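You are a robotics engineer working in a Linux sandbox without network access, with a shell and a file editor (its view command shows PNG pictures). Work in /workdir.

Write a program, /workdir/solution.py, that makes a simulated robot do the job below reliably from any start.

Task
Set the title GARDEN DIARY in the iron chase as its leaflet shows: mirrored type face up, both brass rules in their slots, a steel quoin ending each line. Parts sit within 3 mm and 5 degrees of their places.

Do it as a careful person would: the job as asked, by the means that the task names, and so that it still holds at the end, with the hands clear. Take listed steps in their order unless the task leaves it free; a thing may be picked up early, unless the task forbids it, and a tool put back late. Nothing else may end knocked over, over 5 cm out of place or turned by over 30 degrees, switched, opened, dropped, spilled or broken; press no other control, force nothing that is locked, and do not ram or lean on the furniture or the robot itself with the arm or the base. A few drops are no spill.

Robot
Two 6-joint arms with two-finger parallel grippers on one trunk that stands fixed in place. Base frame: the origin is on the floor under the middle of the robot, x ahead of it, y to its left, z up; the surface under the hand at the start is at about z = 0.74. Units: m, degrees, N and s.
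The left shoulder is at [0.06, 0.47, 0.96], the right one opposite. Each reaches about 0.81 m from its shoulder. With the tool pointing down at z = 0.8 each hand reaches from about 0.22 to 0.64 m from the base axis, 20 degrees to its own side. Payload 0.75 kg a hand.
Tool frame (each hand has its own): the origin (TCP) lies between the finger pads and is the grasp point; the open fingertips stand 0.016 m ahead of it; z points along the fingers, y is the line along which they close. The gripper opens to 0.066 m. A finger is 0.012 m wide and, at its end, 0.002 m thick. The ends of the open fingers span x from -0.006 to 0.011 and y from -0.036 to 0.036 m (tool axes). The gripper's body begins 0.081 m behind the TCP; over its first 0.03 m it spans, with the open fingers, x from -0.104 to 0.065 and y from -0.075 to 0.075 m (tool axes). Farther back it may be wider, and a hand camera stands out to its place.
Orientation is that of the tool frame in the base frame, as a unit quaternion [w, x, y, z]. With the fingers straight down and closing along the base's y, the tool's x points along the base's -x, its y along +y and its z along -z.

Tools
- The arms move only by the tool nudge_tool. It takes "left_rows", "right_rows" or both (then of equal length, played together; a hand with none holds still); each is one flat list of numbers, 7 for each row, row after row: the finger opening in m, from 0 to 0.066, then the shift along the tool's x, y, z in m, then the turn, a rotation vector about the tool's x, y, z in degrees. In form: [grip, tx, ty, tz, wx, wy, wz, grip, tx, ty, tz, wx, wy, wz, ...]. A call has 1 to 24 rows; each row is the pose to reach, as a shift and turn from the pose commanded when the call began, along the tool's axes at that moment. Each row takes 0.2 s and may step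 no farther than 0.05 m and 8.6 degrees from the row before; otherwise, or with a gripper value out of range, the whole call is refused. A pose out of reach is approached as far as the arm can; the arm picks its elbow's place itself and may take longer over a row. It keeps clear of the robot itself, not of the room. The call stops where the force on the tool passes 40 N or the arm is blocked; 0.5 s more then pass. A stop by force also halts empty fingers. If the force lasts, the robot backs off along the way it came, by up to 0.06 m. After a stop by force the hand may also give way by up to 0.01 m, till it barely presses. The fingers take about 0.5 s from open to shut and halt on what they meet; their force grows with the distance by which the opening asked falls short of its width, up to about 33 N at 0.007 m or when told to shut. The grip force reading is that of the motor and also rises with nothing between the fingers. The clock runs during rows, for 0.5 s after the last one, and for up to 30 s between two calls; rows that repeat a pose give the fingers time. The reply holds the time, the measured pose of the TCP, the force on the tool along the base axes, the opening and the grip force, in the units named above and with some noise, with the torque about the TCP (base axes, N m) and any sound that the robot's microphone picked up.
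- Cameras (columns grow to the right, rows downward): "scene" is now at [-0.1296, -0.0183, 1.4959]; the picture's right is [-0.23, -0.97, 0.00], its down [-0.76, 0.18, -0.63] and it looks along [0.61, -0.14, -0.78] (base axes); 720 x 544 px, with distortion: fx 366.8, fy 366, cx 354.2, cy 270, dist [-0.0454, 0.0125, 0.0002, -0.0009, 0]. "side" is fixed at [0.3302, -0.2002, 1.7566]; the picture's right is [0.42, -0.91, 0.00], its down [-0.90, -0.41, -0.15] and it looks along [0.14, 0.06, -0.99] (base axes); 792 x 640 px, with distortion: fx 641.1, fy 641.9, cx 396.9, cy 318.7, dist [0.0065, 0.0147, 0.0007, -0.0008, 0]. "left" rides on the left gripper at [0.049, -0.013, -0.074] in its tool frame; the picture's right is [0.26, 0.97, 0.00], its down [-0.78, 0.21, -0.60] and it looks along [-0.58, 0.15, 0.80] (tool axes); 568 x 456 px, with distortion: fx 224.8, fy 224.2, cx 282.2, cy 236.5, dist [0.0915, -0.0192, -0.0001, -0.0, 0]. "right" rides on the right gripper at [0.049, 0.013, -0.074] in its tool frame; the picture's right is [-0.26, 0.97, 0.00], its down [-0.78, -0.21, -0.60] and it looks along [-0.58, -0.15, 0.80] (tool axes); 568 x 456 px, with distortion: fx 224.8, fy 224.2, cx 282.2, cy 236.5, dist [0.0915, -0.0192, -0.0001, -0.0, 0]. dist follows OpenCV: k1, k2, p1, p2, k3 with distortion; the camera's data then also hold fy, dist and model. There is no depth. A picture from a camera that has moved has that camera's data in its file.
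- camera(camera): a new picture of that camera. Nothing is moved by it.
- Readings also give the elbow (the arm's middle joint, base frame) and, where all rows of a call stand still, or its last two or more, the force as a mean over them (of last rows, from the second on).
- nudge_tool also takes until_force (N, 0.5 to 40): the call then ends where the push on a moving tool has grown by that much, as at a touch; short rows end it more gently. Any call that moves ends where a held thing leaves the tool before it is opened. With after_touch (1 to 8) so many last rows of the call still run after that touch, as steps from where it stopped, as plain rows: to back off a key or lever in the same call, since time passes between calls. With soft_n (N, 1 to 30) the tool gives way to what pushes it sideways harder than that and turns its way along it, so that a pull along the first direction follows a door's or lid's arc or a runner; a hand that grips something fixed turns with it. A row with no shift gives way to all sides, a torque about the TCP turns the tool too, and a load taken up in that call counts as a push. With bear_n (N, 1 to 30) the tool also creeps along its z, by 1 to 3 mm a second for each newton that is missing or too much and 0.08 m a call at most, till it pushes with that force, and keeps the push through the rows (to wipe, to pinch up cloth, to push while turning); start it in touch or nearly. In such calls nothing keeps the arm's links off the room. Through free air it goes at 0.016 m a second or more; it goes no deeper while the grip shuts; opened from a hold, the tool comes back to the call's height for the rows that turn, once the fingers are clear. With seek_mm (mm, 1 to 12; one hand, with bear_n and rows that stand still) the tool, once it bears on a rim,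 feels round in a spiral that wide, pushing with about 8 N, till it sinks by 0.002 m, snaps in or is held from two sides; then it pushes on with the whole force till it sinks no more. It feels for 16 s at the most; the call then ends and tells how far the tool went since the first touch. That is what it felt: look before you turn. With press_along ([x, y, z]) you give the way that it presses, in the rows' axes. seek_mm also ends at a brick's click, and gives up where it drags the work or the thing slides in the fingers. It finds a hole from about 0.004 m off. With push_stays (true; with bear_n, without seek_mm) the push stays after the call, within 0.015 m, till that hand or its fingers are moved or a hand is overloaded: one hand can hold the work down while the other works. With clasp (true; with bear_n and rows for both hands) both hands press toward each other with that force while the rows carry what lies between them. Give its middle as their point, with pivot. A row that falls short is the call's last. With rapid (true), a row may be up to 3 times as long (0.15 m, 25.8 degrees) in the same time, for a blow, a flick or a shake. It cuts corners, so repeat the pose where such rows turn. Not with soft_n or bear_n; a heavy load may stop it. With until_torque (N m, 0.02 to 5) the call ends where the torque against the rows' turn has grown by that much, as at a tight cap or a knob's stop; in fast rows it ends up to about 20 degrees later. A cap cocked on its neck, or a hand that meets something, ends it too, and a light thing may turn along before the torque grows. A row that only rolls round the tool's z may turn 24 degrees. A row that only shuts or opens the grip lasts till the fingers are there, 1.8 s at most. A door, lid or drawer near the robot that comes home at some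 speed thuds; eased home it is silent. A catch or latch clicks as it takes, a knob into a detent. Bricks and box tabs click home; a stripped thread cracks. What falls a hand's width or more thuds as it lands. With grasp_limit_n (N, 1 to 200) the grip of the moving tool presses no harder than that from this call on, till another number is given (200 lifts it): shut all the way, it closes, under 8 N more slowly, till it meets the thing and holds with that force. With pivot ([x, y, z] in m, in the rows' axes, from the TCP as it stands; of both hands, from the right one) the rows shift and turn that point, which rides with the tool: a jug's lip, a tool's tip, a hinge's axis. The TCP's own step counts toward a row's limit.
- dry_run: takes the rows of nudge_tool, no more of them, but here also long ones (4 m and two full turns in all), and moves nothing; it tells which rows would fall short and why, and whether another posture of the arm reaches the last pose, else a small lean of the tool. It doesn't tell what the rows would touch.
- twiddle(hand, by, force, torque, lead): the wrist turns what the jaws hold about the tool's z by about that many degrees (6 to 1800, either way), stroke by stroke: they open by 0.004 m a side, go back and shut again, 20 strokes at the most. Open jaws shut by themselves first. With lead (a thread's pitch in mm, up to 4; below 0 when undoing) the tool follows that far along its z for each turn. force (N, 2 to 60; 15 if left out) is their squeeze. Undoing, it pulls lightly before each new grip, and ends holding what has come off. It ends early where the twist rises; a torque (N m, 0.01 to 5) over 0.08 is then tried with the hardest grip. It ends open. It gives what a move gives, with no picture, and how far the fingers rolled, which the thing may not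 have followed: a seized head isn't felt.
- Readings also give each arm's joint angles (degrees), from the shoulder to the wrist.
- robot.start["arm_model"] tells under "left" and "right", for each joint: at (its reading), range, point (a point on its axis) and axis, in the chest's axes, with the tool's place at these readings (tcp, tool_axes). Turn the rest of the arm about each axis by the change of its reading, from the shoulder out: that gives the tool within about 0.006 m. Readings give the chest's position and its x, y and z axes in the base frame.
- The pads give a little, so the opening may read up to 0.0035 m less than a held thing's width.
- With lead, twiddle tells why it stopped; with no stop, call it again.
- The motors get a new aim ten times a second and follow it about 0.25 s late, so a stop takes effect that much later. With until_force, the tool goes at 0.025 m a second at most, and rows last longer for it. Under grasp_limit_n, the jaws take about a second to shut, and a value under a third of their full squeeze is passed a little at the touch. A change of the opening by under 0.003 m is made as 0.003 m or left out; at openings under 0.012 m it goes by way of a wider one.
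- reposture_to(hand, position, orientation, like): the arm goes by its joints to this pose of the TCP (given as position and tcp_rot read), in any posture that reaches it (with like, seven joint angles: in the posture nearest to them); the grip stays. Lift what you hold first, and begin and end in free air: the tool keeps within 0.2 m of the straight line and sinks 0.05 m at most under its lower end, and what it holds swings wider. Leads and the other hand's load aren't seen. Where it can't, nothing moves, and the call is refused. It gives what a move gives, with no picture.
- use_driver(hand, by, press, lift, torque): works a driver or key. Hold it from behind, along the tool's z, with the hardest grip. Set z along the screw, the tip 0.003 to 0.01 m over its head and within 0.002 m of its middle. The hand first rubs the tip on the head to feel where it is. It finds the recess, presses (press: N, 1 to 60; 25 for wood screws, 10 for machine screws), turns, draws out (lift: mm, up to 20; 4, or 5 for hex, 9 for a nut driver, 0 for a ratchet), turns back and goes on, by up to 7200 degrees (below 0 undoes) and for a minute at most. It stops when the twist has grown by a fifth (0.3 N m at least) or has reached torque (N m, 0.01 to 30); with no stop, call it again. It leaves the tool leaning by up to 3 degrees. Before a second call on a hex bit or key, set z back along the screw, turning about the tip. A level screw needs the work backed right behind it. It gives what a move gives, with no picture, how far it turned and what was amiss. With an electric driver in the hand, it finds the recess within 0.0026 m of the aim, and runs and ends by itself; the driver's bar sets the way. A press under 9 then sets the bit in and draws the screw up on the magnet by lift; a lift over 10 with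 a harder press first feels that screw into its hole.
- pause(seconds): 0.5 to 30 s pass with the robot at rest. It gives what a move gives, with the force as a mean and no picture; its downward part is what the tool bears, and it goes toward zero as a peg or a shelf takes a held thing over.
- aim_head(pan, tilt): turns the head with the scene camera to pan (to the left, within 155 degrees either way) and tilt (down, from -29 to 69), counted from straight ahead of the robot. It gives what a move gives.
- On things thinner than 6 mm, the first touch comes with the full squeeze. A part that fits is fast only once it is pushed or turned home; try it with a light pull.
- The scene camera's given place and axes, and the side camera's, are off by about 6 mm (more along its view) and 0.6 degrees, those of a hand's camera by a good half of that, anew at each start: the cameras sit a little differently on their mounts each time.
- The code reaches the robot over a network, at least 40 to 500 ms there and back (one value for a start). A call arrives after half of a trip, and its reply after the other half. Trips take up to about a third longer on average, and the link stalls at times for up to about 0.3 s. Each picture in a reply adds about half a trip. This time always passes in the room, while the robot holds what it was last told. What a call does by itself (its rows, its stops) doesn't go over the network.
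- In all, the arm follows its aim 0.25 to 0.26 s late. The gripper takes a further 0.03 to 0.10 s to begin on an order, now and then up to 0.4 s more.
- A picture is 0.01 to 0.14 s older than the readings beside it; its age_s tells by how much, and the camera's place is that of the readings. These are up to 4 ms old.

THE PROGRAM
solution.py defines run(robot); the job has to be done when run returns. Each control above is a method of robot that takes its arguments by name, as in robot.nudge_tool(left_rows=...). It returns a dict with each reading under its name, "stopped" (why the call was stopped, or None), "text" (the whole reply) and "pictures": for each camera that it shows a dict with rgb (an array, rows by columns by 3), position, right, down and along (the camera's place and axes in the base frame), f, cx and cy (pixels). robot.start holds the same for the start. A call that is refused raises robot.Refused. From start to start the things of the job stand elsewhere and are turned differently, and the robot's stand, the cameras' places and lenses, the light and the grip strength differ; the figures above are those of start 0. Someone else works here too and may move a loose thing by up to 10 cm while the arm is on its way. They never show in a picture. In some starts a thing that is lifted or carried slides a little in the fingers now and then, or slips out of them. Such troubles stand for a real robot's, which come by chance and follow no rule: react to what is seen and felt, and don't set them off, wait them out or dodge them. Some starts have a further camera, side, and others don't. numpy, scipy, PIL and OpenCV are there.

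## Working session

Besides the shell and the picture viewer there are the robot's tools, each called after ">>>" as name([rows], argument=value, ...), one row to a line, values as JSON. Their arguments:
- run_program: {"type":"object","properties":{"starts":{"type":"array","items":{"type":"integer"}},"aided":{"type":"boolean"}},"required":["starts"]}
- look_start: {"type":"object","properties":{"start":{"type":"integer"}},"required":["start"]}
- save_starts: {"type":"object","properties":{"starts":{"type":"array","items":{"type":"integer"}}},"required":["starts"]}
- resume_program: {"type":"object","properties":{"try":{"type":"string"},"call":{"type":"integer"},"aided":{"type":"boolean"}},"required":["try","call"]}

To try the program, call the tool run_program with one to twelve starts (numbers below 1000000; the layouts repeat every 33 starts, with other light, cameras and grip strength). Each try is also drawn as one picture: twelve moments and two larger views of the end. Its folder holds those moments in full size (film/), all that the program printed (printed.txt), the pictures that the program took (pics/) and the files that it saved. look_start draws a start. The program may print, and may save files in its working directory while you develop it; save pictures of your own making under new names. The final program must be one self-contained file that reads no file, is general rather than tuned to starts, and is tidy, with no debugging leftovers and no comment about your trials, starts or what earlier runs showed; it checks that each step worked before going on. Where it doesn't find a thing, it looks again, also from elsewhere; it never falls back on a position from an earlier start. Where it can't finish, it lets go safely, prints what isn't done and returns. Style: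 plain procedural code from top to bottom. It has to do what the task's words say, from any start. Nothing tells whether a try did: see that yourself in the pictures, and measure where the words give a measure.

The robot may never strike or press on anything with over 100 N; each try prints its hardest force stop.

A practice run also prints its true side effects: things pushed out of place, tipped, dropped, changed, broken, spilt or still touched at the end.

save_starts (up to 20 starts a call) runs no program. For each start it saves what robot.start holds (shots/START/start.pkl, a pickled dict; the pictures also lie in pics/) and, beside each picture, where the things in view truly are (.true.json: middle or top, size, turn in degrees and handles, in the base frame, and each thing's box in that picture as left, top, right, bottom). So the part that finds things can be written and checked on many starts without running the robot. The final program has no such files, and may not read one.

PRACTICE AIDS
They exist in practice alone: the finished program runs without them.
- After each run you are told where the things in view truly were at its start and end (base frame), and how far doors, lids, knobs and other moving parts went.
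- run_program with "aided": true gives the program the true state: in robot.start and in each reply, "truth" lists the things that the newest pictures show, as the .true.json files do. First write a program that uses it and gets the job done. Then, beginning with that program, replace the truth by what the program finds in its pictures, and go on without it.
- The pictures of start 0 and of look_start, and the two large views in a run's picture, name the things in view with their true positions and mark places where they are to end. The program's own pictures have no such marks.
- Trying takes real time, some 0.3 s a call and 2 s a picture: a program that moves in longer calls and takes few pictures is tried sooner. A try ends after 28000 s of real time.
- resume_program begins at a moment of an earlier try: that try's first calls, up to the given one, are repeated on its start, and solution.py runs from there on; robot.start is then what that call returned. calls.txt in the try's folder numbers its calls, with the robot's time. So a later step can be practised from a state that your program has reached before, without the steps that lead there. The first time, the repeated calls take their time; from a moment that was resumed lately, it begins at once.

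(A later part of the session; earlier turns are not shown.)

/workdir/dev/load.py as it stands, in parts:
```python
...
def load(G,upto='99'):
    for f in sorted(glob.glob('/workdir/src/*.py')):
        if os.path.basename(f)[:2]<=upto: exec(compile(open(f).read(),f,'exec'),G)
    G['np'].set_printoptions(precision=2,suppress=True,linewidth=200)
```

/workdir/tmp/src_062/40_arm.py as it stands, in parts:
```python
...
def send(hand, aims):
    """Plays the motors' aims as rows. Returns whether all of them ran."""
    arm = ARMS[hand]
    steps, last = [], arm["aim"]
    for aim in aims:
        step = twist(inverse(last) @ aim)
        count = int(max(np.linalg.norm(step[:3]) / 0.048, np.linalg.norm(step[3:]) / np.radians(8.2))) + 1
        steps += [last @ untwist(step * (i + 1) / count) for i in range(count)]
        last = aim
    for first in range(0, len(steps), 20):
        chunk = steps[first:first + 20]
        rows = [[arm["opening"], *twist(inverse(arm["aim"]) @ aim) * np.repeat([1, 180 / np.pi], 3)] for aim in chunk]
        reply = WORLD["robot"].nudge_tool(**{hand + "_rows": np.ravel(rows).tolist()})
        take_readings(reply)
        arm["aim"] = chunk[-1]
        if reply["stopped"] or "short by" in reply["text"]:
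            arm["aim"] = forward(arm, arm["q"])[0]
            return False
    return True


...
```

```bash
cd /workdir && cat src/30_find.py src/50_survey.py
```

```text
# ---------------------------------------------------------------- finding things in a picture

def grid(xs, ys, z):
    return np.stack([*np.meshgrid(xs, ys), np.full((len(ys), len(xs)), z)], -1)


def overhead(view, xs, ys, z):
    """A level plane as seen from straight above, indexed by [y, x], and where the picture shows it."""
    points = apply(inverse(view["T"]), grid(xs, ys, z))
    pixels = project(view, points)
    shown = (sample(view["open"], pixels) > 0) & (np.hypot(points[..., 0], points[..., 1]) < 1.7 * points[..., 2])
    return sample(view["image"], pixels), shown


@functools.cache
def templates(kind, step):
    """A thing from above at many turns: its feature, the turns, the patterns and the weights of their pixels."""
    if kind == "chase":
        model, feature, rim, turns = chase_model(), greyness, 0.012, np.arange(0, 180, 3.0)
    elif kind == "tray":
        model, feature, rim, turns = tray_model(), brightness, 0.024, np.arange(0, 180, 3.0)
    elif kind in GLYPHS:
        model, feature, rim, turns = part_model(kind), inkiness, -0.0003, np.arange(0, 360, 10.0)
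    elif kind in TUMBLED:
        model, feature, rim, turns = part_model(kind), brightness, 0.005, np.arange(0, 180, 7.5)
    elif kind in QUOINS:
        model, feature, rim, turns = part_model(kind), greyness, 0.006, np.arange(0, 180, 7.5)
    else:
        model, feature, rim, turns = part_model(kind), yellowness, 0.010, np.arange(0, 180, 2.0)
    half = np.max([np.abs(box["T"][:2, 3]) + box["half"][:2] for box in model], 0) + rim
    radius = int(np.linalg.norm(half) / step) + 1
    fine = np.arange(-3 * radius, 3 * radius + 1) * step / 3
    points = grid(fine, fine, 0.0)
    colours = cast(np.array([0, 0, 10.0]), points.reshape(-1, 3) - [0, 0, 10.0], model, SHADE if kind in TUMBLED else TABLE_COLOUR)[0]
    weight = (np.abs(points[..., :2]) < half).all(-1).astype(np.float32)
    if kind == "chase":
        weight[(colours.reshape(points.shape) == BED_COLOURS[0]).all(-1) & (np.abs(points[..., 1]) < SLOT[0])] = 0
    pattern = feature(colours.reshape(points.shape)).astype(np.float32)
    both = cv2.GaussianBlur(np.dstack([pattern * weight, weight]), (0, 0), 1.6)
    cells = grid(fine[::3], fine[::3], 0.0)
    turned = np.array([sample(both, (cells @ about("z", yaw))[..., :2] * 3 / step + 3 * radius) for yaw in turns])
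    weights = (turned[..., 1] > 0.75).reshape(len(turns), -1).astype(np.float32)
    patterns = (turned[..., 0] / np.maximum(turned[..., 1], 0.1)).reshape(len(turns), -1)
    patterns = (patterns - (patterns * weights).sum(1, keepdims=True) / weights.sum(1, keepdims=True)) * weights
    return feature, turns, patterns / np.linalg.norm(patterns, axis=1, keepdims=True), weights


def scan(view, kind, xs, ys, z, least):
    """Template search on a level plane. Returns the local best matches as (score, kind, x, y, yaw), best first."""
    feature, turns, patterns, weights = templates(kind, round(xs[1] - xs[0], 5))
    colours, shown = overhead(view, xs, ys, z)
    if not shown.any():
        return []
    image = feature(colours)
    image = np.where(shown, image - np.median(image[shown]), 0).astype(np.float32)
    size = int(round(patterns.shape[1] ** 0.5))
    if kind in GLYPHS:
        shown &= cv2.blur(image ** 2, (size // 2, size // 2)) - cv2.blur(image, (size // 2, size // 2)) ** 2 > 0.1 ** 2
    elif kind in TUMBLED:
        shown &= image > cv2.blur(image, (size, size)) + 0.02
    elif kind in SIZE:
        shown &= image > 0.18
    rows, columns = np.nonzero(shown)
    windows = np.lib.stride_tricks.sliding_window_view(np.pad(image, size // 2), (size, size))
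    best, which, area = np.zeros(image.shape), np.zeros(image.shape, int), weights.sum(1)
    for first in range(0, len(rows), 1000):
        at = rows[first:first + 1000], columns[first:first + 1000]
        patches = windows[at].reshape(len(at[0]), -1)
        variance = patches ** 2 @ weights.T - (patches @ weights.T) ** 2 / area
        score = patches @ patterns.T / np.sqrt(np.maximum(variance, 0) + area * 0.03 ** 2)
        best[at], which[at] = score.max(1), score.argmax(1)
    peaks = np.argwhere((best > least) & (best == maximum_filter(best, max(5, size // 3))))
    return sorted(((best[i, j], kind, xs[j], ys[i], turns[which[i, j]]) for i, j in peaks), reverse=True)


def finger_points(points, side, opening):
    return (points + [0, opening / 2, 0]) * [1, side, 1]


def past_fingers(view, mount, opening, margin):
    """The pixels of a hand's camera that its fingers leave free."""
    free = np.ones(view["rgb"].shape[:2], np.uint8)
    for side in (-1, 1):
        for piece in (np.vstack([FINGER_END, FINGER_ROOT]), KNUCKLE):
            corners = apply(inverse(mount), finger_points(piece, side, opening))
            lines = np.linspace(corners[:, None], corners[None], 6).reshape(-1, 3)
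            cv2.fillConvexPoly(free, cv2.convexHull(project(view, lines).round().astype(np.int32)), 0)
    return cv2.erode(free, np.ones((2 * margin + 1,) * 2, np.uint8), borderValue=0)
# ---------------------------------------------------------------- what lies where

class Trouble(Exception):
    """The job cannot go on."""


def within(T, half, points, margin=0.0):
    """Which points lie over a rectangle of the given half sizes at the pose T."""
    local = (np.asarray(points)[..., :2] - T[:2, 3]) @ T[:2, :2]
    return (np.abs(local) < np.asarray(half)[:2] + margin).all(-1)


def ground_at(point):
    """Height and colour of what a loose part stands on."""
    if any(within(tray, np.array(TRAY) / 2, point) for tray in WORLD["trays"].values()):
        return TABLE + TRAY_FLOOR, TRAY_COLOUR
    return TABLE, TABLE_COLOUR


def chase_in(view, wood):
    """The empty chase in the head's picture, turned so that its lighter strip lies along the second line, or None."""
    but_paper = dict(view, open=cv2.erode((view["image"][..., 2] < 0.75 * wood[0]).astype(np.uint8), np.ones((3, 3))))
    for _, _, x, y, yaw in scan(but_paper, "chase", np.arange(0.25, 0.8, 0.005), np.arange(-0.55, 0.35, 0.005), TABLE + FRAME, 0.4)[:3]:
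        fit = fit_model(view, inverse(view["T"]) @ flat(x, y, TABLE, yaw), chase_model(),
                        (0.01, 0.01, 0.002, 0.005, 0.005, 0.1), (4, 2), spacing=0.005)
        strips = grid(np.linspace(-0.07, 0.07, 29), np.array([1, -1]) * (CHANNEL[1] + SLOT[0]) / 2, STRIP)
        first, second = np.median(brightness(sample(view["image"], project(view, apply(fit["T"], strips)))), axis=1)
        if fit["share"] > 0.6 and 0.04 < abs(first - second) < 0.5:
            T = view["T"] @ fit["T"]
            return flat(*T[:2, 3], TABLE, yaw_of(T) + 180 * (first > second))
    return None


def trays_in(view, wood):
    """The two trays in the head's picture, the right one first."""
    only_wood = dict(view, open=(greyness(cv2.blur(view["image"], (3, 3))) < 1.45 * greyness(wood)).astype(np.uint8))
    matches = scan(only_wood, "tray", np.arange(0.15, 0.9, 0.008), np.arange(-0.8, 0.5, 0.008), TABLE + 0.008, 0.45)[:2]
    fits = [view["T"] @ fit_model(view, inverse(view["T"]) @ flat(x, y, TABLE, yaw), tray_model(), (0.01, 0.01, 0.0005, 0.002, 0.002, 0.1),
                                  (6, 3), spacing=0.005)["T"] for _, _, x, y, yaw in sorted(matches, key=lambda match: match[3])]
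    return [flat(*T[:2, 3], TABLE, yaw_of(T)) for T in fits]


def wall_in(view, wood):
    """The y at which the table ends at the wall on the right."""
    ys = np.arange(-0.45, -0.9, -0.004)
    table, shown = overhead(view, np.arange(0.27, 0.75, 0.01), ys, TABLE)
    return ys[np.argmax(np.mean(shown & (goldenness(table) > goldenness(wood) - 0.09), axis=1) < 0.15)]


def look_over_table():
    """Finds the chase, the trays and the wall with the head's camera."""
    for pan, tilt in ((-12, 50), (-25, 55), (5, 55), (-12, 40), (-12, 62)):
        WORLD["robot"].aim_head(pan=pan, tilt=tilt)
        view = look("scene")
        wood = np.median(overhead(view, np.arange(0.245, 0.29, 0.005), np.arange(-0.45, 0.2, 0.005), TABLE)[0], axis=(0, 1))
        chase, trays, wall = chase_in(view, wood), trays_in(view, wood), wall_in(view, wood)
        if chase is not None and len(trays) == 2 and wall < trays[0][1, 3] - TRAY[1] / 2:
            WORLD.update(chase=chase, trays=dict(zip(HANDS, trays)), wall=wall)
            return
    raise Trouble("the chase and the two trays were not found")


def fit_part(view, kind, T, rough=False, expected=False):
    """Measures a loose part near the pose T. The leeway is wide while the arm is not calibrated.

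    A plain wooden block shows faintly on the table, so less of it has to agree where it is expected."""
    leeway = (0.01, 0.01, 0.008, 0.07, 0.07, 0.2) if rough else (0.01, 0.01, 0.002, 0.008, 0.008, 0.2)
    reaches = (14, 8, 3, 2) if kind in RULES else (6, 3, 2)
    ground = SHADE if kind in TUMBLED else ground_at(T[:3, 3])[1]
    length, width, height = SIZE[kind]
    models = [part_model(kind)]
    if kind in QUOINS:   # its foot is chamfered, so one that has tumbled looks narrower or wider
        models += [[block([-x / 2, -width / 2, 0], [x / 2, width / 2, height], STEEL)] for x in (0.016, 0.0186, 0.02, 0.021, 0.0235)]
    fit = max((fit_model(view, inverse(view["T"]) @ T, model, leeway, reaches, ground=ground) for model in models),
              key=lambda fit: fit["share"])
    share = fit["share"]
    if kind in GLYPHS:
        share = (share + share_of(fit, fit["points"][:, 2] > height + RELIEF / 2)) / 2
    top = grid(np.linspace(-0.47, 0.47, 29) * length, np.array([-0.3, 0, 0.3]) * width, height)
    top = sample(view["image"], project(view, apply(fit["T"], top)))
    if kind in RULES:   # a bright grain of the table has a rule's outline, and a rule's side looks like a fallen one
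        ends = share_of(fit, np.abs(fit["directions"][:, 0]) < 0.1)
        fit["sure"] = share > 0.5 and fit["count"] > 70 and np.percentile(goldenness(top), 90) > 0.5 and (kind == "rule" or ends > 0.4)
    elif kind in TUMBLED:
        plain = np.median(goldenness(top)) > 0.18 and np.std(brightness(top)) < 0.1
        fit["sure"] = plain and share > (0.64 if expected else 0.84) and fit["count"] > 40
    elif kind in QUOINS:
        grey = np.percentile(goldenness(top[:, 6:-6]), 85) < 0.22
        fit["sure"] = grey and share > (0.72 if kind == "quoin" else 0.6) and fit["count"] > 47
    else:
        fit["sure"] = share > 0.72 and fit["count"] > 70
    fit["merit"] = fit["count"] * share ** 4 * (0.5 if kind == "upended quoin" else 1)   # a quoin's top looks like its side
    return fit


def family(kind):
    """What a part is, however it lies."""
    return kind.split()[-1]


def kinds_with(sought):
    """The kinds of part that are always looked for, and the sought one also in the ways it may lie once it has tumbled."""
    return [kind for kind in SIZE if kind in RULES or family(kind) in (kind, sought)]


def parts_in(view, kinds, rough=False, near=None):
    """The loose parts in a hand's picture, or only those near a known part, as (kind, fit)."""
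    half, middle, spots = 0.24, view["T"], []
    if near is not None:
        half, middle, spots = 0.11, near["T"], [[(1, near["kind"], *near["T"][:2, 3], yaw_of(near["T"]))]]
    xs, ys = (np.arange(-half, half, 0.002) + at for at in middle[:2, 3])
    matches = [match for kind in kinds for match in scan(view, kind, xs, ys, TABLE + SIZE[kind][2] + 0.003, 0.7 if kind in GLYPHS else 0.6)]
    for match in sorted(matches, reverse=True):
        wanted = near is None or apart(middle, shift(*match[2:4])) < (0.04 if match[1] in RULES else 0.02)
        if wanted and not within(WORLD["chase"], OUTER, match[2:4], 0.0):
            spot = next((s for s in spots if np.hypot(*np.subtract(s[0][2:4], match[2:4])) < 0.012), None)
            spots.append([match]) if spot is None else spot.append(match)
    found = []
    for spot in spots:
        tried = [match for match in spot if match[1] not in TUMBLED][:4] + [match for match in spot if match[1] in TUMBLED][:4]
        fits = [(kind, fit_part(view, kind, flat(x, y, ground_at((x, y))[0], yaw), rough, near is not None and near["kind"] in TUMBLED))
                for _, kind, x, y, yaw in tried]
        found += sorted((f for f in fits if f[1]["sure"]), key=lambda f: f[1]["merit"])[-1:]
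    found.sort(key=lambda f: -f[1]["count"])
    return [f for i, f in enumerate(found)
            if all(np.linalg.norm(f[1]["T"][:3, 3] - other[1]["T"][:3, 3]) > 0.015 for other in found[:i])]


def upright(T):
    return flat(*T[:2, 3], ground_at(T[:3, 3])[0], yaw_of(T))


def forget(part):
    WORLD["loose"] = [other for other in WORLD["loose"] if other is not part]


def note_part(kind, T, merit=np.inf):
    """Enters a part in the list of loose ones, unless something else has been seen better in that place."""
    rivals = [p for p in WORLD["loose"] if apart(p["T"], T) < (0.06 if p["kind"] in RULES and kind in RULES else 0.014)]
    if any(rival["merit"] > merit for rival in rivals):
        return None
    for rival in rivals:
        forget(rival)
    usual = yaw_of(rivals[0]["T"]) if rivals else yaw_of(T) if merit == np.inf else -90
    if kind in EITHER_WAY and abs(wrap(yaw_of(T) - usual)) > 90:
        T = T @ spin("z", 180)
    WORLD["loose"].append(dict(kind=kind, T=T, merit=min(merit, 1000)))
    return WORLD["loose"][-1]


def note_parts_in(view, sought=None):
    """Notes the parts in a picture, but no plain block where close looks have twice shown none: the table's grain can mimic one."""
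    for kind, fit in parts_in(view, kinds_with(sought)):
        T = upright(view["T"] @ fit["T"])
        if kind not in TUMBLED or sum(p["kind"] == kind and apart(p["T"], T) < 0.01 for p in WORLD["missed"]) < 2:
            note_part(kind, T, fit["merit"])


def viewpoint(hand, point, yaw, lean=0.0, distance=0.2):
    """A reachable pose from which the hand's camera sees a point clear of the fingers, or None."""
    bearing = from_shoulder(hand, point)[1]
    sight = ARMS[hand]["mount"] @ shift(0, -0.55 * distance, 0.835 * distance)
    for more in (0, 10, 20, 30, 40):
        rotation = (spin("z", bearing) @ spin("y", -lean - more) @ spin("z", yaw - bearing) @ DOWN)[:3, :3]
        T = pose(rotation, np.asarray(point) - rotation @ sight[:3, 3])
        T[2, 3] = max(T[2, 3], 0.82 + 0.001 * abs(lean + more))
        if T[0, 3] < 0.62 and reachable(hand, T, 2):
            return T
    return None


def survey(hand):
    """Looks at the hand's tray from several sides and calibrates the arm on the letters there. Returns the pictures."""
    tray = WORLD["trays"][hand][:3, 3] + [0, 0, 0.025]
    bearing = from_shoulder(hand, tray)[1]
    views, sightings = [], []
    for attempt in range(3):
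        stations = ((-0.05, 0.04, -100, 0, 0.19), (-0.03, -0.05, -70, 15, 0.21), (-0.09, 0.0, -20, -10, 0.17),
                    (0.03, 0.0, 0, 25, 0.23), (-0.03, 0.0, 30, 0, 0.24), (-0.03, 0.06, 75, 18, 0.19), (-0.05, -0.04, 110, 0, 0.19))
        for x, y, yaw, lean, distance in stations:
            T = viewpoint(hand, tray + [x + 0.04 * attempt, y, 0], bearing + yaw + 15 * attempt, lean, distance)
            if T is not None and travel(hand, T, OPEN):
                views.append(look(hand))
        if not views or not measure_mount(views):
            continue
        sightings = [(view, fit, kind, TABLE + TRAY_FLOOR) for view in map(aligned, views)
                     for kind, fit in parts_in(view, LETTERS, rough=True)
                     if within(WORLD["trays"][hand], np.array(TRAY) / 2, (view["T"] @ fit["T"])[:3, 3], 0.02)]
        if len(sightings) >= 12 and calibrate(hand, sightings) < 0.0012 + 0.0005 * attempt:
            return views
    raise Trouble(f"the {hand} arm could not be calibrated")


def match_arms(left_views):
    """Corrects the shoulders' zeros, which one arm cannot tell alone, so that both arms see a letter in one place."""
    letters = [(kind, (view["T"] @ fit["T"])[:3, 3]) for view in map(aligned, left_views) for kind, fit in parts_in(view, LETTERS)]
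    for _, point in sorted(letters, key=lambda letter: from_shoulder("right", letter[1])[0])[:12:4]:
        T = viewpoint("right", point + [0, 0, 0.023], from_shoulder("right", point)[1])
        if T is None or not travel("right", T, OPEN):
            continue
        view = look("right")
        seen = [(kind, (view["T"] @ fit["T"])[:3, 3]) for kind, fit in parts_in(view, LETTERS)]
        pairs = [(a, b) for kind, a in letters for other, b in seen if kind == other and np.linalg.norm(a - b) < 0.04]
        if pairs:
            middle = np.mean(pairs, axis=(0, 1))
            swings = [np.cross(ARMS[hand]["axes"][0], middle - ARMS[hand]["points"][0])[:2] for hand in HANDS]
            angles = np.linalg.solve(np.transpose(swings), np.median([a - b for a, b in pairs], axis=0)[:2])
            ARMS["right"]["offsets"][0] += angles[0]
            ARMS["left"]["offsets"][0] -= angles[1]
            return


def measure_tray(hand, views):
    """Corrects the rough place of a hand's tray, which the head's camera gave, by that hand's pictures."""
    tray, leeway = WORLD["trays"][hand], (0.015, 0.015, 0.0005, 0.002, 0.002, 0.03)
    fits = [fit_model(view, inverse(view["T"]) @ tray, tray_model(), leeway, (24, 12, 5, 3), spacing=0.005) for view in views]
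    middles = [(view["T"] @ fit["T"])[:2, 3] for view, fit in zip(views, fits) if fit["count"] > 30]
    if len(middles) >= 3:
        WORLD["trays"][hand] = flat(*np.median(middles, axis=0), TABLE, yaw_of(tray))


def known(kind):
    """The loose parts of a kind, the nearest to the right arm first."""
    return sorted((p for p in WORLD["loose"] if family(p["kind"]) == kind), key=lambda p: from_shoulder("right", p["T"][:3, 3])[0])


def search(kind, wanted, near, radius=1.0):
    """Looks over the table, outward from a point, till so many loose parts of a kind are known."""
    spots = [(near[0], near[1], yaw) for yaw in (0, 90, -90)]
    spots += [(x, y, yaw) for yaw in (0, 70) for x in np.arange(0.26, 0.75, 0.12) for y in np.arange(-0.6, 0.4, 0.15)]
    for x, y, yaw in sorted(spots, key=lambda s: np.hypot(s[0] - near[0], s[1] - near[1]) + 0.3 * (s[2] == 70)):
        if len(known(kind)) >= wanted:
            return
        hand = min(HANDS, key=lambda hand: from_shoulder(hand, (x, y))[0])
        T = viewpoint(hand, (x, y, TABLE + 0.023), from_shoulder(hand, (x, y))[1] + yaw)
        if np.hypot(x - near[0], y - near[1]) < radius and T is not None and travel(hand, T, OPEN):
            note_parts_in(look(hand), kind)
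```

View /workdir/tmp/a.png

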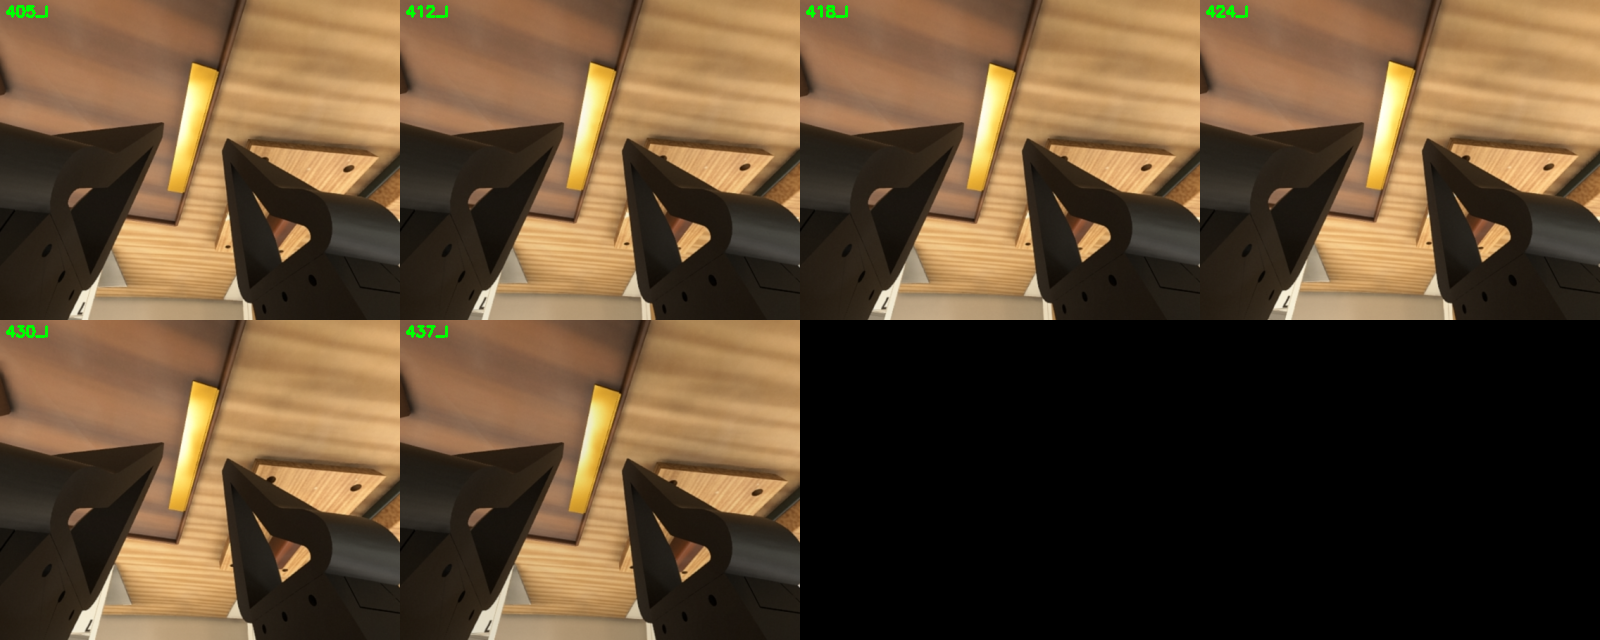

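```bash
cd /workdir && cat dev/tail.py; cat dev/embed.py; cat dev/load.py dev/logs.py; sed -n '340,400p' runs/062_start458/calls.txt | tr '\n' ';' | sed 's/nudge_tool/n/g'
```

```text
# ---- dev logging (not part of the final program)
import pickle as _pk, time as _tm, traceback as _tb, builtins as _bi, copy as _cp
np.set_printoptions(precision=2, suppress=True, linewidth=200)
LOG = []
def _state():
    return dict(arms=_cp.deepcopy(ARMS), world=_cp.deepcopy({k: v for k, v in WORLD.items() if k != 'robot'}))
class _Rec:
    def __init__(s, r): s.r = r; s.start = r.start; s.Refused = r.Refused; s.n = globals().get('_N0', 0)
    def __getattr__(s, k):
        def f(**kw):
            t = _tm.time(); rep = getattr(s.r, k)(**kw); s.n += 1
            LOG.append(dict(k='call', n=s.n, name=k, kw=kw, dt=_tm.time() - t, text=rep.get('text', '')[-1500:], r={a: b for a, b in rep.items() if a not in ('pictures', 'text')}))
            if rep.get('stopped'): print('STOPPED', s.n, rep['stopped'][:110])
            return rep
        return f
_look, _move = look, move
def look(camera):
    v = _look(camera)
    LOG.append(dict(k='view', n=WORLD['robot'].n, v={a: b for a, b in v.items() if a not in ('image', 'open', 'rgb')}, png=cv2.imencode('.png', v['rgb'])[1], **_state()))
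    return v
def move(hand, *t, **kw):
    q0 = ARMS[hand]['q'].copy(); ok = _move(hand, *t, **kw); a = ARMS[hand]
    LOG.append(dict(k='move', n=WORLD['robot'].n, h=hand, q0=q0, q=a['q'].copy(), qa=backward(a, a['aim'], a['q']), goal=posture(hand, t[-1]) if t else q0, T=tool_pose(hand), targets=t, kw=kw, gap=a['gap'], ok=ok))
    return ok
def _slim(x):
    if isinstance(x, dict): return 'view' if 'rgb' in x else {k: _slim(v) for k, v in x.items()}
    if isinstance(x, (list, tuple)): return [_slim(v) for v in x]
    return x
def _spy(name, state=False):
    fn = globals()[name]
    def f(*a, **kw):
        LOG.append(dict(k='in', name=name, n=WORLD['robot'].n, a=_slim(a), **(_state() if state else {})))
        r = fn(*a, **kw)
        LOG.append(dict(k='out', name=name, n=WORLD['robot'].n, a=_slim(a), r=_slim(r), chase=WORLD.get('chase'), cpu=_tm.process_time()))
        return r
    globals()[name] = f
for _n in 'clear_chase stray_on_chase pick put_down insert fetch survey draw_chase_near search set_part go_over_work mend hand_over roll_over'.split():
    if _n in globals(): _spy(_n, True)
for _n in 'measure_held measure_chase settle calibrate find_chase check_seat measure_seat grip_again ribbed_side ridged'.split():
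    if _n in globals(): _spy(_n)
_fit = fit_model
def fit_model(view, guess, model, *a, **kw):
    r = _fit(view, guess, model, *a, **kw)
    LOG.append(dict(k='fit', n=WORLD['robot'].n, what='chase' if len(model) > 5 else model[-1]['relief'] or '%.0fx%.0f' % tuple(model[0]['half'][:2] * 2000), guess=guess, T=r['T'], share=r['share'], count=r['count']))
    return r
def _wrap(fn):
    def run(robot):
        t0 = _tm.time(); c0 = _tm.process_time(); rec = _Rec(robot)
        try: fn(rec)
        except Exception: print(_tb.format_exc()[-900:])
        finally:
            print('calls', rec.n, 'pics', sum(e['k'] == 'view' for e in LOG), 'real', round(_tm.time() - t0), 'cpu', round(_tm.process_time() - c0))
            _pk.dump(dict(log=LOG, end=_state()), open('log.pkl', 'wb'))
    return run
# usage: embed.py RUN [index|end] -> prints python code that restores ARMS/WORLD state
import sys,pickle,base64,zlib;sys.path.insert(0,'/workdir/dev');from logs import *
L=getlog(sys.argv[1]);w=sys.argv[2] if len(sys.argv)>2 else 'end'
if w=='end': st=L['end']
else: st=[e for e in L['log'] if 'arms' in e and e['n']<=int(w)][-1]
print("_ST=_pk.loads(__import__('zlib').decompress(__import__('base64').b64decode(%r)))"%base64.b64encode(zlib.compress(pickle.dumps(dict(arms=st['arms'],world=st['world'])))))
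import glob,pickle,os,sys,time
def load(G,upto='99'):
    for f in sorted(glob.glob('/workdir/src/*.py')):
        if os.path.basename(f)[:2]<=upto: exec(compile(open(f).read(),f,'exec'),G)
    G['np'].set_printoptions(precision=2,suppress=True,linewidth=200)
import pickle,cv2,numpy as np,copy,json,glob
def getlog(run):
    p=glob.glob('/workdir/runs/%s*/log.pkl'%run)[0]
    return pickle.load(open(p,'rb'))
def restore(G,e):
    G['ARMS'].clear();G['ARMS'].update(copy.deepcopy(e['arms']));G['WORLD'].clear();G['WORLD'].update(copy.deepcopy(e['world']));G['WORLD'].setdefault('missed',[])
def view_of(G,e,re=True):
    rgb=cv2.imdecode(e['png'],1);v=dict(e['v'],rgb=rgb,image=rgb.astype(np.float32))
    if v['camera']=='scene' or v['camera']=='side': return dict(v,open=np.ones(rgb.shape[:2],np.uint8))
    return G['aligned'](v)
def truth(s):
    out={}
    for f in glob.glob('/workdir/shots/%d/pics/*.true.json'%(s%33)):
        for t in json.load(open(f))['things']: out[json.dumps(t.get('name'))+str(t.get('centre'))]=t
    return list(out.values())
340 777.4 s n;341 778.6 s n;342 780.0 s n;343 781.6 s n;344 784.2 s n;345 784.5 s camera;346 788.3 s n;347 791.1 s n;348 791.3 s camera;349 792.8 s n;350 795.0 s n;351 797.1 s n;352 798.3 s n;353 800.8 s n;354 803.1 s n;355 803.5 s camera;356 807.5 s n;357 807.8 s camera;358 809.2 s n;359 811.4 s n;360 817.2 s n;361 818.3 s n;362 820.6 s n;363 820.8 s camera;364 822.5 s n;365 824.8 s n;366 830.5 s n;367 831.7 s n;368 833.9 s n;369 834.1 s camera;370 835.7 s n;371 837.9 s n;372 843.7 s n;373 844.9 s n;374 847.0 s n;375 847.3 s camera;376 848.9 s n;377 851.1 s n;378 856.9 s n;379 858.1 s n;380 860.2 s n;381 860.5 s camera;382 862.1 s n;383 864.3 s n;384 870.1 s n;385 871.2 s n;386 873.4 s n;387 873.7 s camera;388 875.2 s n;389 877.4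 s n;390 883.1 s n;391 884.3 s n;392 886.5 s n;393 886.8 s camera;394 888.4 s n;395 890.6 s n;396 892.8 s n;397 898.5 s n;398 899.7 s n;399 901.9 s n;400 902.1 s camera;
```

```bash
cd /workdir && cat > solution.py <<'P'
import numpy as np
def run(robot):
    s = robot.start
    print({k: v for k, v in s.items() if k.startswith('left')})
    r = robot.nudge_tool(left_rows=[0.0, 0, 0, 0, 0, 0, 0])
    print(r['t'] - s['t'], r['text'][:900])
    robot.camera(camera='left')
P
python - <<'P'
import json,glob
for n in (397,399,405):
    d=json.load(open('/workdir/runs/062_start458/pics/%d_left.json'%n));print(n,d['position'],{k:v for k,v in d.items() if k in('age_s','t')})
P
```

```text
397 [0.4199, 0.1986, 0.9619] {'age_s': 0.053}
399 [0.3502, 0.2238, 0.9043] {'age_s': 0.027}
405 [0.3555, 0.2247, 0.9052] {'age_s': 0.047}
```

>>> resume_program(try="062_start458", call=365)

```text
start 458: the program ran to its end; ended at 831 s after 2 calls; force stops 0; side effects: type tray a is still touched; rule is still touched; picture: runs/063_start458/film.png
truly, at the start (base frame, m): iron chase middle [0.464, -0.147, 0.748], turned 11.0 degrees; letter g type middle [0.4, 0.114, 0.756], turned -102.0 degrees; letter a type middle [0.466, -0.32, 0.756], turned -95.0 degrees; letter r type middle [0.46, 0.052, 0.756], turned -104.0 degrees; letter d type middle [0.535, -0.373, 0.756], turned -84.0 degrees; letter e type middle [0.339, 0.177, 0.756], turned -94.0 degrees; letter n type middle [0.399, -0.375, 0.756], turned -90.0 degrees; leaf ornament middle [0.399, -0.429, 0.756], turned -96.0 degrees; letter d type middle [0.325, 0.07, 0.756], turned -98.0 degrees; letter i type middle [0.534, -0.319, 0.756], turned -85.0 degrees; letter a type middle [0.407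, 0.168, 0.756], turned -96.0 degrees; letter r type middle [0.467, -0.428, 0.756], turned -91.0 degrees; letter y type middle [0.332, 0.123, 0.756], turned -98.0 degrees; leaf ornament middle [0.467, -0.374, 0.756], turned -91.0 degrees; brass rule middle [0.49, -0.478, 0.756], turned 1.0 degrees; steel quoin middle [0.392, 0.061, 0.755], turned -102.0 degrees
truly, at the end (base frame, m): iron chase middle [0.422, -0.172, 0.748], turned 9.0 degrees; letter g type middle [0.486, -0.133, 0.758], turned 9.0 degrees; letter a type middle [0.461, -0.137, 0.758], turned 9.0 degrees; letter r type middle [0.418, -0.2, 0.758], turned 9.0 degrees; letter d type middle [0.416, -0.145, 0.758], turned 9.0 degrees; letter e type middle [0.396, -0.148, 0.758], turned 9.0 degrees; letter n type middle [0.374, -0.152, 0.758], turned 9.0 degrees; leaf ornament middle [0.499, -0.186, 0.758], turned 9.0 degrees; letter d type middle [0.479, -0.19, 0.758], turned 9.0 degrees; letter i type middle [0.461, -0.193, 0.758], turned 9.0 degrees; letter a type middle [0.441, -0.196, 0.758], turned 9.0 degrees; letter r type middle [0.437, -0.141, 0.758], turned 9.0 degrees; letter y type middle [0.397, -0.203, 0.758], turned 9.0 degrees; leaf ornament middle [0.378, -0.206, 0.758], turned 9.0 degrees; brass rule middle [0.412, -0.11, 0.758], turned -171.0 degrees; steel quoin middle [0.393, 0.058, 0.755], turned -102.0 degrees
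{'left_position': [0.4253, 0.2314, 0.7611], 'left_tcp_rot': [-0.01, 0.033, 0.999, -0.007], 'left_force': [-0.1, 0.2, 2.9], 'left_wrist_torque': [0.02, 0.11, 0.04], 'left_finger_gap': 0.0409, 'left_gripper_force': 0.0, 'left_joint angles': [32.5, 35.5, 0.0, 98.6, 1.9, 46.4, 27.4], 'left_elbow': [0.2481, 0.3501, 1.17], "left joints allow a turn about the tool's z of": [200.0, -140.0]}
5.7000000000000455 t: 830.5
left_position: [0.4255, 0.2315, 0.7609]
left_tcp_rot: [-0.009, 0.031, 0.999, -0.007]
left_force: [-0.4, 1.0, 5.5]
left_mean force: [-0.56, 0.77, 4.56]
left_wrist_torque: [-0.18, 0.02, 0.03]
left_finger_gap: 0.0277
left_gripper_force: 33.2
left_joint angles: [32.6, 35.5, 0.0, 98.6, 1.7, 46.4, 27.7]
left_elbow: [0.2481, 0.3501, 1.17]
right_position: [0.3532, -0.3799, 0.8793]
right_tcp_rot: [-0.02, 0.023, 0.999, 0.022]
right_force: [-0.9, -0.2, 0.3]
right_mean force: [-0.45, 0.07, 0.08]
right_wrist_torque: [0.01, -0.01, -0.02]
right_finger_gap: 0.0657
right_gripper_force: 0.1
right_joint angles: [15.0, 2.1, 0.0, 124.4, 3.8, 55.0, 15.4]
right_elbow: [0.128, -0.4521, 1.2581]
left joints allow a turn about the tool's z of: [200.0, -140.0]
chest position: [-0.0002, -0.0, 0.9598]
chest axes: [[1.0, 0.0, 0.0001], [0.0, 1.0, 0.0], [-0.0001, 0.0, 1.0]]
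head pan, tilt: [-11.9, 50.1]
```

```bash
cd /workdir && ls runs/062_start458/pics | grep png | tr '\n' ' '; ls runs/062_start458/film runs/063_start458/pics; sed -n 1,75p src/00_head.py
```

```text
000_left.png 000_right.png 000_scene.png 000_side.png 005_scene.png 009_left.png 011_left.png 014_left.png 017_left.png 019_left.png 022_left.png 024_left.png 028_right.png 031_right.png 033_right.png 036_right.png 038_right.png 041_right.png 043_right.png 046_right.png 048_right.png 051_right.png 063_right.png 066_right.png 078_right.png 084_right.png 091_right.png 098_right.png 101_right.png 106_right.png 116_right.png 118_right.png 124_right.png 132_right.png 134_right.png 140_right.png 150_right.png 153_left.png 166_right.png 172_right.png 182_right.png 184_right.png 190_right.png 199_right.png 201_right.png 206_right.png 213_right.png 215_right.png 225_right.png 232_right.png 239_right.png 241_right.png 246_right.png 255_right.png 258_left.png 270_right.png 279_right.png 285_right.png 288_right.png 299_right.png 304_right.png 310_right.png 313_right.png 326_right.png 332_right.png 341_right.png 343_right.png 350_right.png 357_right.png 359_right.png 371_right.png 376_right.png 387_right.png 390_left.png 397_left.png 399_left.png 405_left.png 412_left.png 418_left.png 424_left.png 430_left.png 437_left.png 444_left.png 450_left.png 457_left.png 463_left.png 469_left.png 476_left.png 483_left.png 491_left.png 498_left.png 505_left.png 511_left.png 517_left.png 523_left.png 530_left.png 539_left.png 545_left.png 551_left.png 559_left.png 566_left.png 572_left.png 579_left.png 585_left.png runs/062_start458/film:
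00_0s.png
01_34s.png
02_74s.png
03_175s.png
04_222s.png
05_308s.png
06_385s.png
07_534s.png
08_665s.png
09_925s.png
10_1082s.png
11_1219s.png

runs/063_start458/pics:
411_left.json
411_left.png
"""Sets the title GARDEN DIARY in the iron chase: mirrored type, two brass rules and two steel quoins.

The head camera finds the chase and the trays. Each arm calibrates itself on the type that its own camera sees.
The right hand draws the chase into its reach and sets every part; what it cannot reach, a hand first brings to a
clear spot on the table. Lengths are in metres and angles in degrees, except joint angles and twists (radians).
"""
import functools
import itertools

import cv2
import numpy as np
from scipy.ndimage import binary_closing, binary_opening, gaussian_filter1d, label, maximum_filter, median_filter
from scipy.optimize import least_squares
from scipy.spatial.transform import Rotation

# The title as the leaflet shows it. Mirrored type runs from the right end of a line to the left.
LINES = (("G", "A", "R", "D", "E", "N", "quoin"), ("leaf", "D", "I", "A", "R", "Y", "leaf", "quoin"))

# The parts' bodies (along the line, across it, height) and the outlines of their reliefs in tenths of a millimetre.
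WIDTHS = {"G": 0.0244, "A": 0.0275, "R": 0.0199, "D": 0.0229, "E": 0.0183, "N": 0.0261, "I": 0.0129, "Y": 0.0215,
          "leaf": 0.0170, "quoin": 0.0220}
QUOINS = {"quoin": (0.022, 0.032, 0.021), "upended quoin": (0.021, 0.022, 0.032)}
RULES = {"rule": (0.150, 0.008, 0.023), "fallen rule": (0.150, 0.023, 0.008)}
TUMBLED = {f"{how} {kind}": size for kind, width in WIDTHS.items() if kind != "quoin" for how, size in (
    ("fallen", (0.0206, 0.032, width)), ("upended", (0.0206, width, 0.032)), ("overturned", (width, 0.032, 0.023)))}
SIZE = {**{kind: (width, 0.032, 0.0206) for kind, width in WIDTHS.items()}, **QUOINS, **RULES, **TUMBLED}
LETTERS = tuple("GARDENIY")
EITHER_WAY = ("N", "I", "leaf", *QUOINS, *RULES, *TUMBLED)   # these look the same after a half turn
RELIEF = 0.0024
GLYPHS = {
    "G": "-84 121 -59 131 -25 139 24 137 65 121 94 89 110 42 113 -19 100 -75 77 -107 51 -127 13 -137 -40 -135 -91 "
         "-121 -92 -35 -111 -26 -110 -11 -15 -11 -15 -26 -41 -33 -40 -109 -19 -115 6 -114 28 -105 45 -83 59 -42 60 "
         "23 51 70 31 104 -5 115 -42 109 -66 93 -69 61 -85 58",
    "A": "-26 138 26 138 109 -113 126 -122 126 -137 54 -137 57 -122 84 -115 63 -48 -25 -48 -47 -115 -23 -122 -20 "
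         "-137 -127 -137 -127 -123 -109 -115 / 17 87 57 -23 -18 -23",
    "R": "-15 137 87 137 89 121 69 111 69 -113 87 -122 88 -137 8 -137 11 -121 30 -115 29 -21 10 -25 -34 -137 -89 "
         "-137 -86 -121 -69 -114 -29 -19 -52 8 -60 47 -58 88 -45 118 / 30 113 29 1 -5 5 -19 28 -20 86 -8 109",
    "D": "-17 137 101 137 103 122 78 110 78 -113 101 -121 103 -136 -23 -137 -58 -123 -84 -97 -101 -43 -103 32 -91 "
         "82 -75 106 -52 126 / 29 113 29 -113 -13 -113 -34 -99 -47 -69 -51 -18 -50 34 -44 65 -33 89 -11 108",
    "E": "-70 138 80 138 79 121 59 112 59 -113 79 -122 81 -138 -78 -137 -81 -60 -69 -61 -58 -112 15 -113 16 -10 "
         "-27 -10 -34 -39 -46 -41 -46 44 -34 44 -28 16 16 15 15 112 -50 111 -58 67 -70 67",
    "N": "-117 137 -37 136 -39 120 -68 112 -67 -34 43 136 121 137 118 120 92 111 91 -115 117 -123 117 -138 38 -137 "
         "42 -123 70 -115 69 75 -68 -135 -90 -139 -89 111 -117 121",
    "I": "-53 135 50 137 49 119 27 112 27 -116 49 -122 49 -137 -52 -137 -50 -122 -25 -114 -25 111 -50 120",
    "Y": "-97 139 -32 138 -35 122 -55 112 -16 5 23 112 1 121 0 139 93 140 96 122 77 113 21 -27 21 -112 48 -121 52 "
         "-137 -55 -138 -52 -121 -25 -113 -24 -27 -77 111 -97 123",
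    "leaf": "0 133 47 70 67 -1 47 -74 0 -135 -46 -72 -64 0 -45 71",
}

# The chase: distances from its middle, and heights over the table.
OUTER, INNER = (0.0960, 0.0799), (0.0820, 0.0668)
CHANNEL, SLOT, SLOT_END = (0.01105, 0.0438), (0.0581, 0.0668), 0.0757
BED, STRIP, FRAME = 0.006, 0.0157, 0.016
TABLE, TABLE_EDGE = 0.74, 0.23
SLAB = (0.198, 0.772, 0.829)   # what the arms stand on, with a margin: its front, underside and top
TRAY, TRAY_FLOOR, TRAY_RIM = (0.290, 0.228), 0.004, 0.011

# Rough colours, as (top, side) for the solids. The sides of steel mirror the ground.
TABLE_COLOUR, TRAY_COLOUR, SHADE = (195, 150, 90), (105, 68, 45), (115, 85, 48)
BOXWOOD, INK, GREEN = ((200, 160, 95), (125, 92, 46)), ((70, 66, 62), (40, 35, 30)), ((70, 120, 55), (35, 60, 28))
STEEL, BRASS = ((190, 186, 180), None), ((175, 125, 32), (78, 42, 8))
IRON, FURNITURE = ((75, 72, 68), (26, 25, 23)), ((130, 82, 52), (50, 28, 14))
BED_COLOURS = ((185, 178, 160), (40, 40, 40))

# A finger in the tool's frame, y counted outward from the opening: five points round the outline of its end
# (inner face, tip, back), and points that enclose the rest of it.
FINGER_END = np.array([[-10.0, 2.3, -10.0], [-1.05, -0.1, 15.6], [8.9, -0.1, 15.6], [8.9, 2.0, 15.6], [14.1, 12.8, -10.0]]) / 1000
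FINGER_ROOT = np.array([[-34, 7, -75], [22, 6, -48], [22, 30, -48], [22, 30, -75], [22, 6, -75]]) / 1000
KNUCKLE = np.array([[x, y, z] for x in (-5, 29) for y in (5, 30) for z in (-42, -62)]) / 1000
CAMERA_BROW = np.array([[66, y, -61] for y in range(-36, 37, 12)]) / 1000   # the camera's foremost edge
HAND_BODY = np.array([[x, y, z] for x in (-104, -60, -20, 20, 65) for y in (-75, -35, 0, 35, 75) for z in (-81, -111)]) / 1000
PINCH = np.array([0.004, 0.0, 0.0156])   # the middle between the fingertips' edges
OPEN = 0.066

HANDS = ("right", "left")
```

```bash
cd /workdir && python - <<'P'
import cv2,numpy as np
d='runs/062_start458/pics/'
ims=[]
for n in ('009_left','022_left','153_left','258_left','390_left','397_left','399_left'):
    im=cv2.imread(d+n+'.png');im=cv2.resize(im,(426,342),interpolation=cv2.INTER_AREA);cv2.putText(im,n,(5,16),0,.5,(0,255,0),2);ims.append(im)
im=cv2.resize(cv2.imread('runs/063_start458/pics/411_left.png'),(426,342),interpolation=cv2.INTER_AREA);cv2.putText(im,'shut',(5,16),0,.5,(0,255,0),2);ims.append(im)
cv2.imwrite('tmp/a.png',np.vstack([np.hstack(ims[:4]),np.hstack(ims[4:])]))
fs=['00_0s','02_74s','04_222s','05_308s','06_385s','07_534s','08_665s','09_925s'];o=[]
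for f in fs:
    im=cv2.imread('runs/062_start458/film/%s.png'%f);h,w=im.shape[:2];c=im[int(h*.38):int(h*.72),int(w*.18):int(w*.55)];c=cv2.resize(c,(400,280),interpolation=cv2.INTER_CUBIC);cv2.putText(c,f,(5,16),0,.5,(0,255,0),2);o.append(c)
cv2.imwrite('tmp/b.png',np.vstack([np.hstack(o[:4]),np.hstack(o[4:])]))
P
cat src/65_righting.py
```

```text
# ---------------------------------------------------------------- righting a part that has slipped out of the fingers and tumbled

def ribbed_side(hand, hold):
    """Along which side of its y a held fallen rule has its ribs, as 1 or -1; a fine line, dark or bright, runs beside them."""
    face = grid(np.sign(hold[0, 3]) * np.arange(0.028, 0.068, 0.001), np.linspace(-0.01125, 0.01125, 91), SIZE["fallen rule"][2])
    here, lead = tool_pose(hand), 0
    for roll in (0, 20, -20):
        move(hand, shift(z=0.04) @ here @ spin("x", roll))
        view = look(hand)
        pixels = project(view, apply(inverse(hold @ ARMS[hand]["mount"]), face))
        light = cv2.blur(brightness(sample(view["image"], pixels)), (13, 1))
        middle, beside = light[4:-4], np.array([light[:-8], light[8:]])
        lines = np.maximum(beside.min(0) - middle, middle - beside.max(0))
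        lead += lines[-12:].max(0).mean() - lines[:12].max(0).mean()
    return 1 if lead > 0 else -1


def meeting(grips):
    """The pose of a rule in the air at which both hands hold it most easily in these grips, each from its own side, or None."""
    choices = []
    for x, y, yaw, roll in itertools.product((0.36, 0.41, 0.46), (-0.05, 0, 0.05), range(-180, 180, 20), (45, -45)):
        T = flat(x, y, TABLE + 0.13, yaw) @ spin("x", roll)
        right, left = (T @ grips[hand] for hand in HANDS)
        if max(right[2, 2], left[2, 2]) < 0 and right[1, 2] - left[1, 2] > 0.7 and all(
                reachable(hand, T @ grips[hand] @ shift(z=back), 2) for hand in HANDS for back in (0, -0.05)):
            wrists = np.degrees([posture(hand, T @ grips[hand])[4:] for hand in HANDS])
            choices.append((min(*wrists[:, 0], *190 - np.abs(wrists[:, 1])) - abs(wrap(yaw, 180)) / 2, T))
    return max(choices, key=lambda choice: choice[0])[1] if choices else None


def hand_over(giver, hold):
    """Passes a rule that one hand holds by its top and foot to the other, which takes it by its sides.

    Returns the hand that had it last and its grip, which is None if the rule has slipped out."""
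    taker = HANDS[1 - HANDS.index(giver)]
    move(giver, lifted(tool_pose(giver)), stride=0.02)
    hold = shift(z=SIZE["rule"][2] / 2) @ spin("x", 90 * ribbed_side(giver, hold)) @ shift(z=-SIZE["rule"][1] / 2) @ hold
    taking = spin("z", 180 * (hold[0, 3] < 0)) @ shift(-0.016, 0, -0.004) @ grip("rule", 0, 20)
    T = meeting({giver: hold, taker: taking})
    if T is None:
        raise Trouble("a fallen rule could not be stood up")
    for _ in range(3):
        if not (holds(giver, "rule", hold) and travel(giver, T @ hold)):
            continue
        WORLD["working"] = taker
        rule = tool_pose(giver) @ inverse(hold)
        waiting = rule @ taking @ shift(z=-0.05)
        if travel(taker, waiting, 0.034) and holds(giver, "rule", hold) and move(taker, rule @ taking, stride=0.008, dwell=1):
            truly = centred(inverse(rule) @ tool_pose(taker), taking)
            if shut_on(taker, "rule", taking):
                move(giver, opening=0.04)
                move(giver, tool_pose(giver) @ shift(z=-0.05), stride=0.015)
                WORLD["working"] = giver
                return taker, truly
        move(taker, opening=0.034)
        move(taker, waiting, stride=0.015)
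    if holds(giver, "rule", hold):
        raise Trouble("a fallen rule could not be stood up")
    return giver, None


def ridged(hold):
    """Whether the quoin in the right hand has its ridged face up; the ridges' edges are 2 mm apart."""
    across = np.arange(-0.012, 0.012, 0.0002)
    face, window = grid(np.arange(-0.006, 0.006, 0.0004), across, SIZE["quoin"][2]), np.hanning(len(across))
    here = shift(z=0.01) @ lifted(tool_pose("right"))
    for lean in (0, 15, -15):
        if not (move("right", here, here @ spin("y", lean)) and holds("right", "quoin", hold)):
            break
        view = look("right")
        light = brightness(sample(view["image"], project(view, apply(inverse(hold @ ARMS["right"]["mount"]), face)))).mean(1)
        if 2 * abs(np.average((light - light.mean()) * np.exp(2j * np.pi * across / 0.002), weights=window)) > 0.005:
            return True
    return False


def roll_over(kind, hold):
    """Turns the block in the right hand onto its next face: takes it anew leant one way and lets go of it leant the other."""
    leant = grip(kind, 0, 44)
    part = put_down("right", kind, hold, [leant])
    if part is None or not travel("right", shift(z=HOVER) @ part["T"] @ leant, SIZE[kind][1] + 0.018):
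        return
    if take("right", part, part["T"] @ leant, leant) is not None:
        put_down("right", kind, shift(z=GRIP_HEIGHT - apply(leant, PINCH)[2]) @ grip(kind, 0, -31))
```

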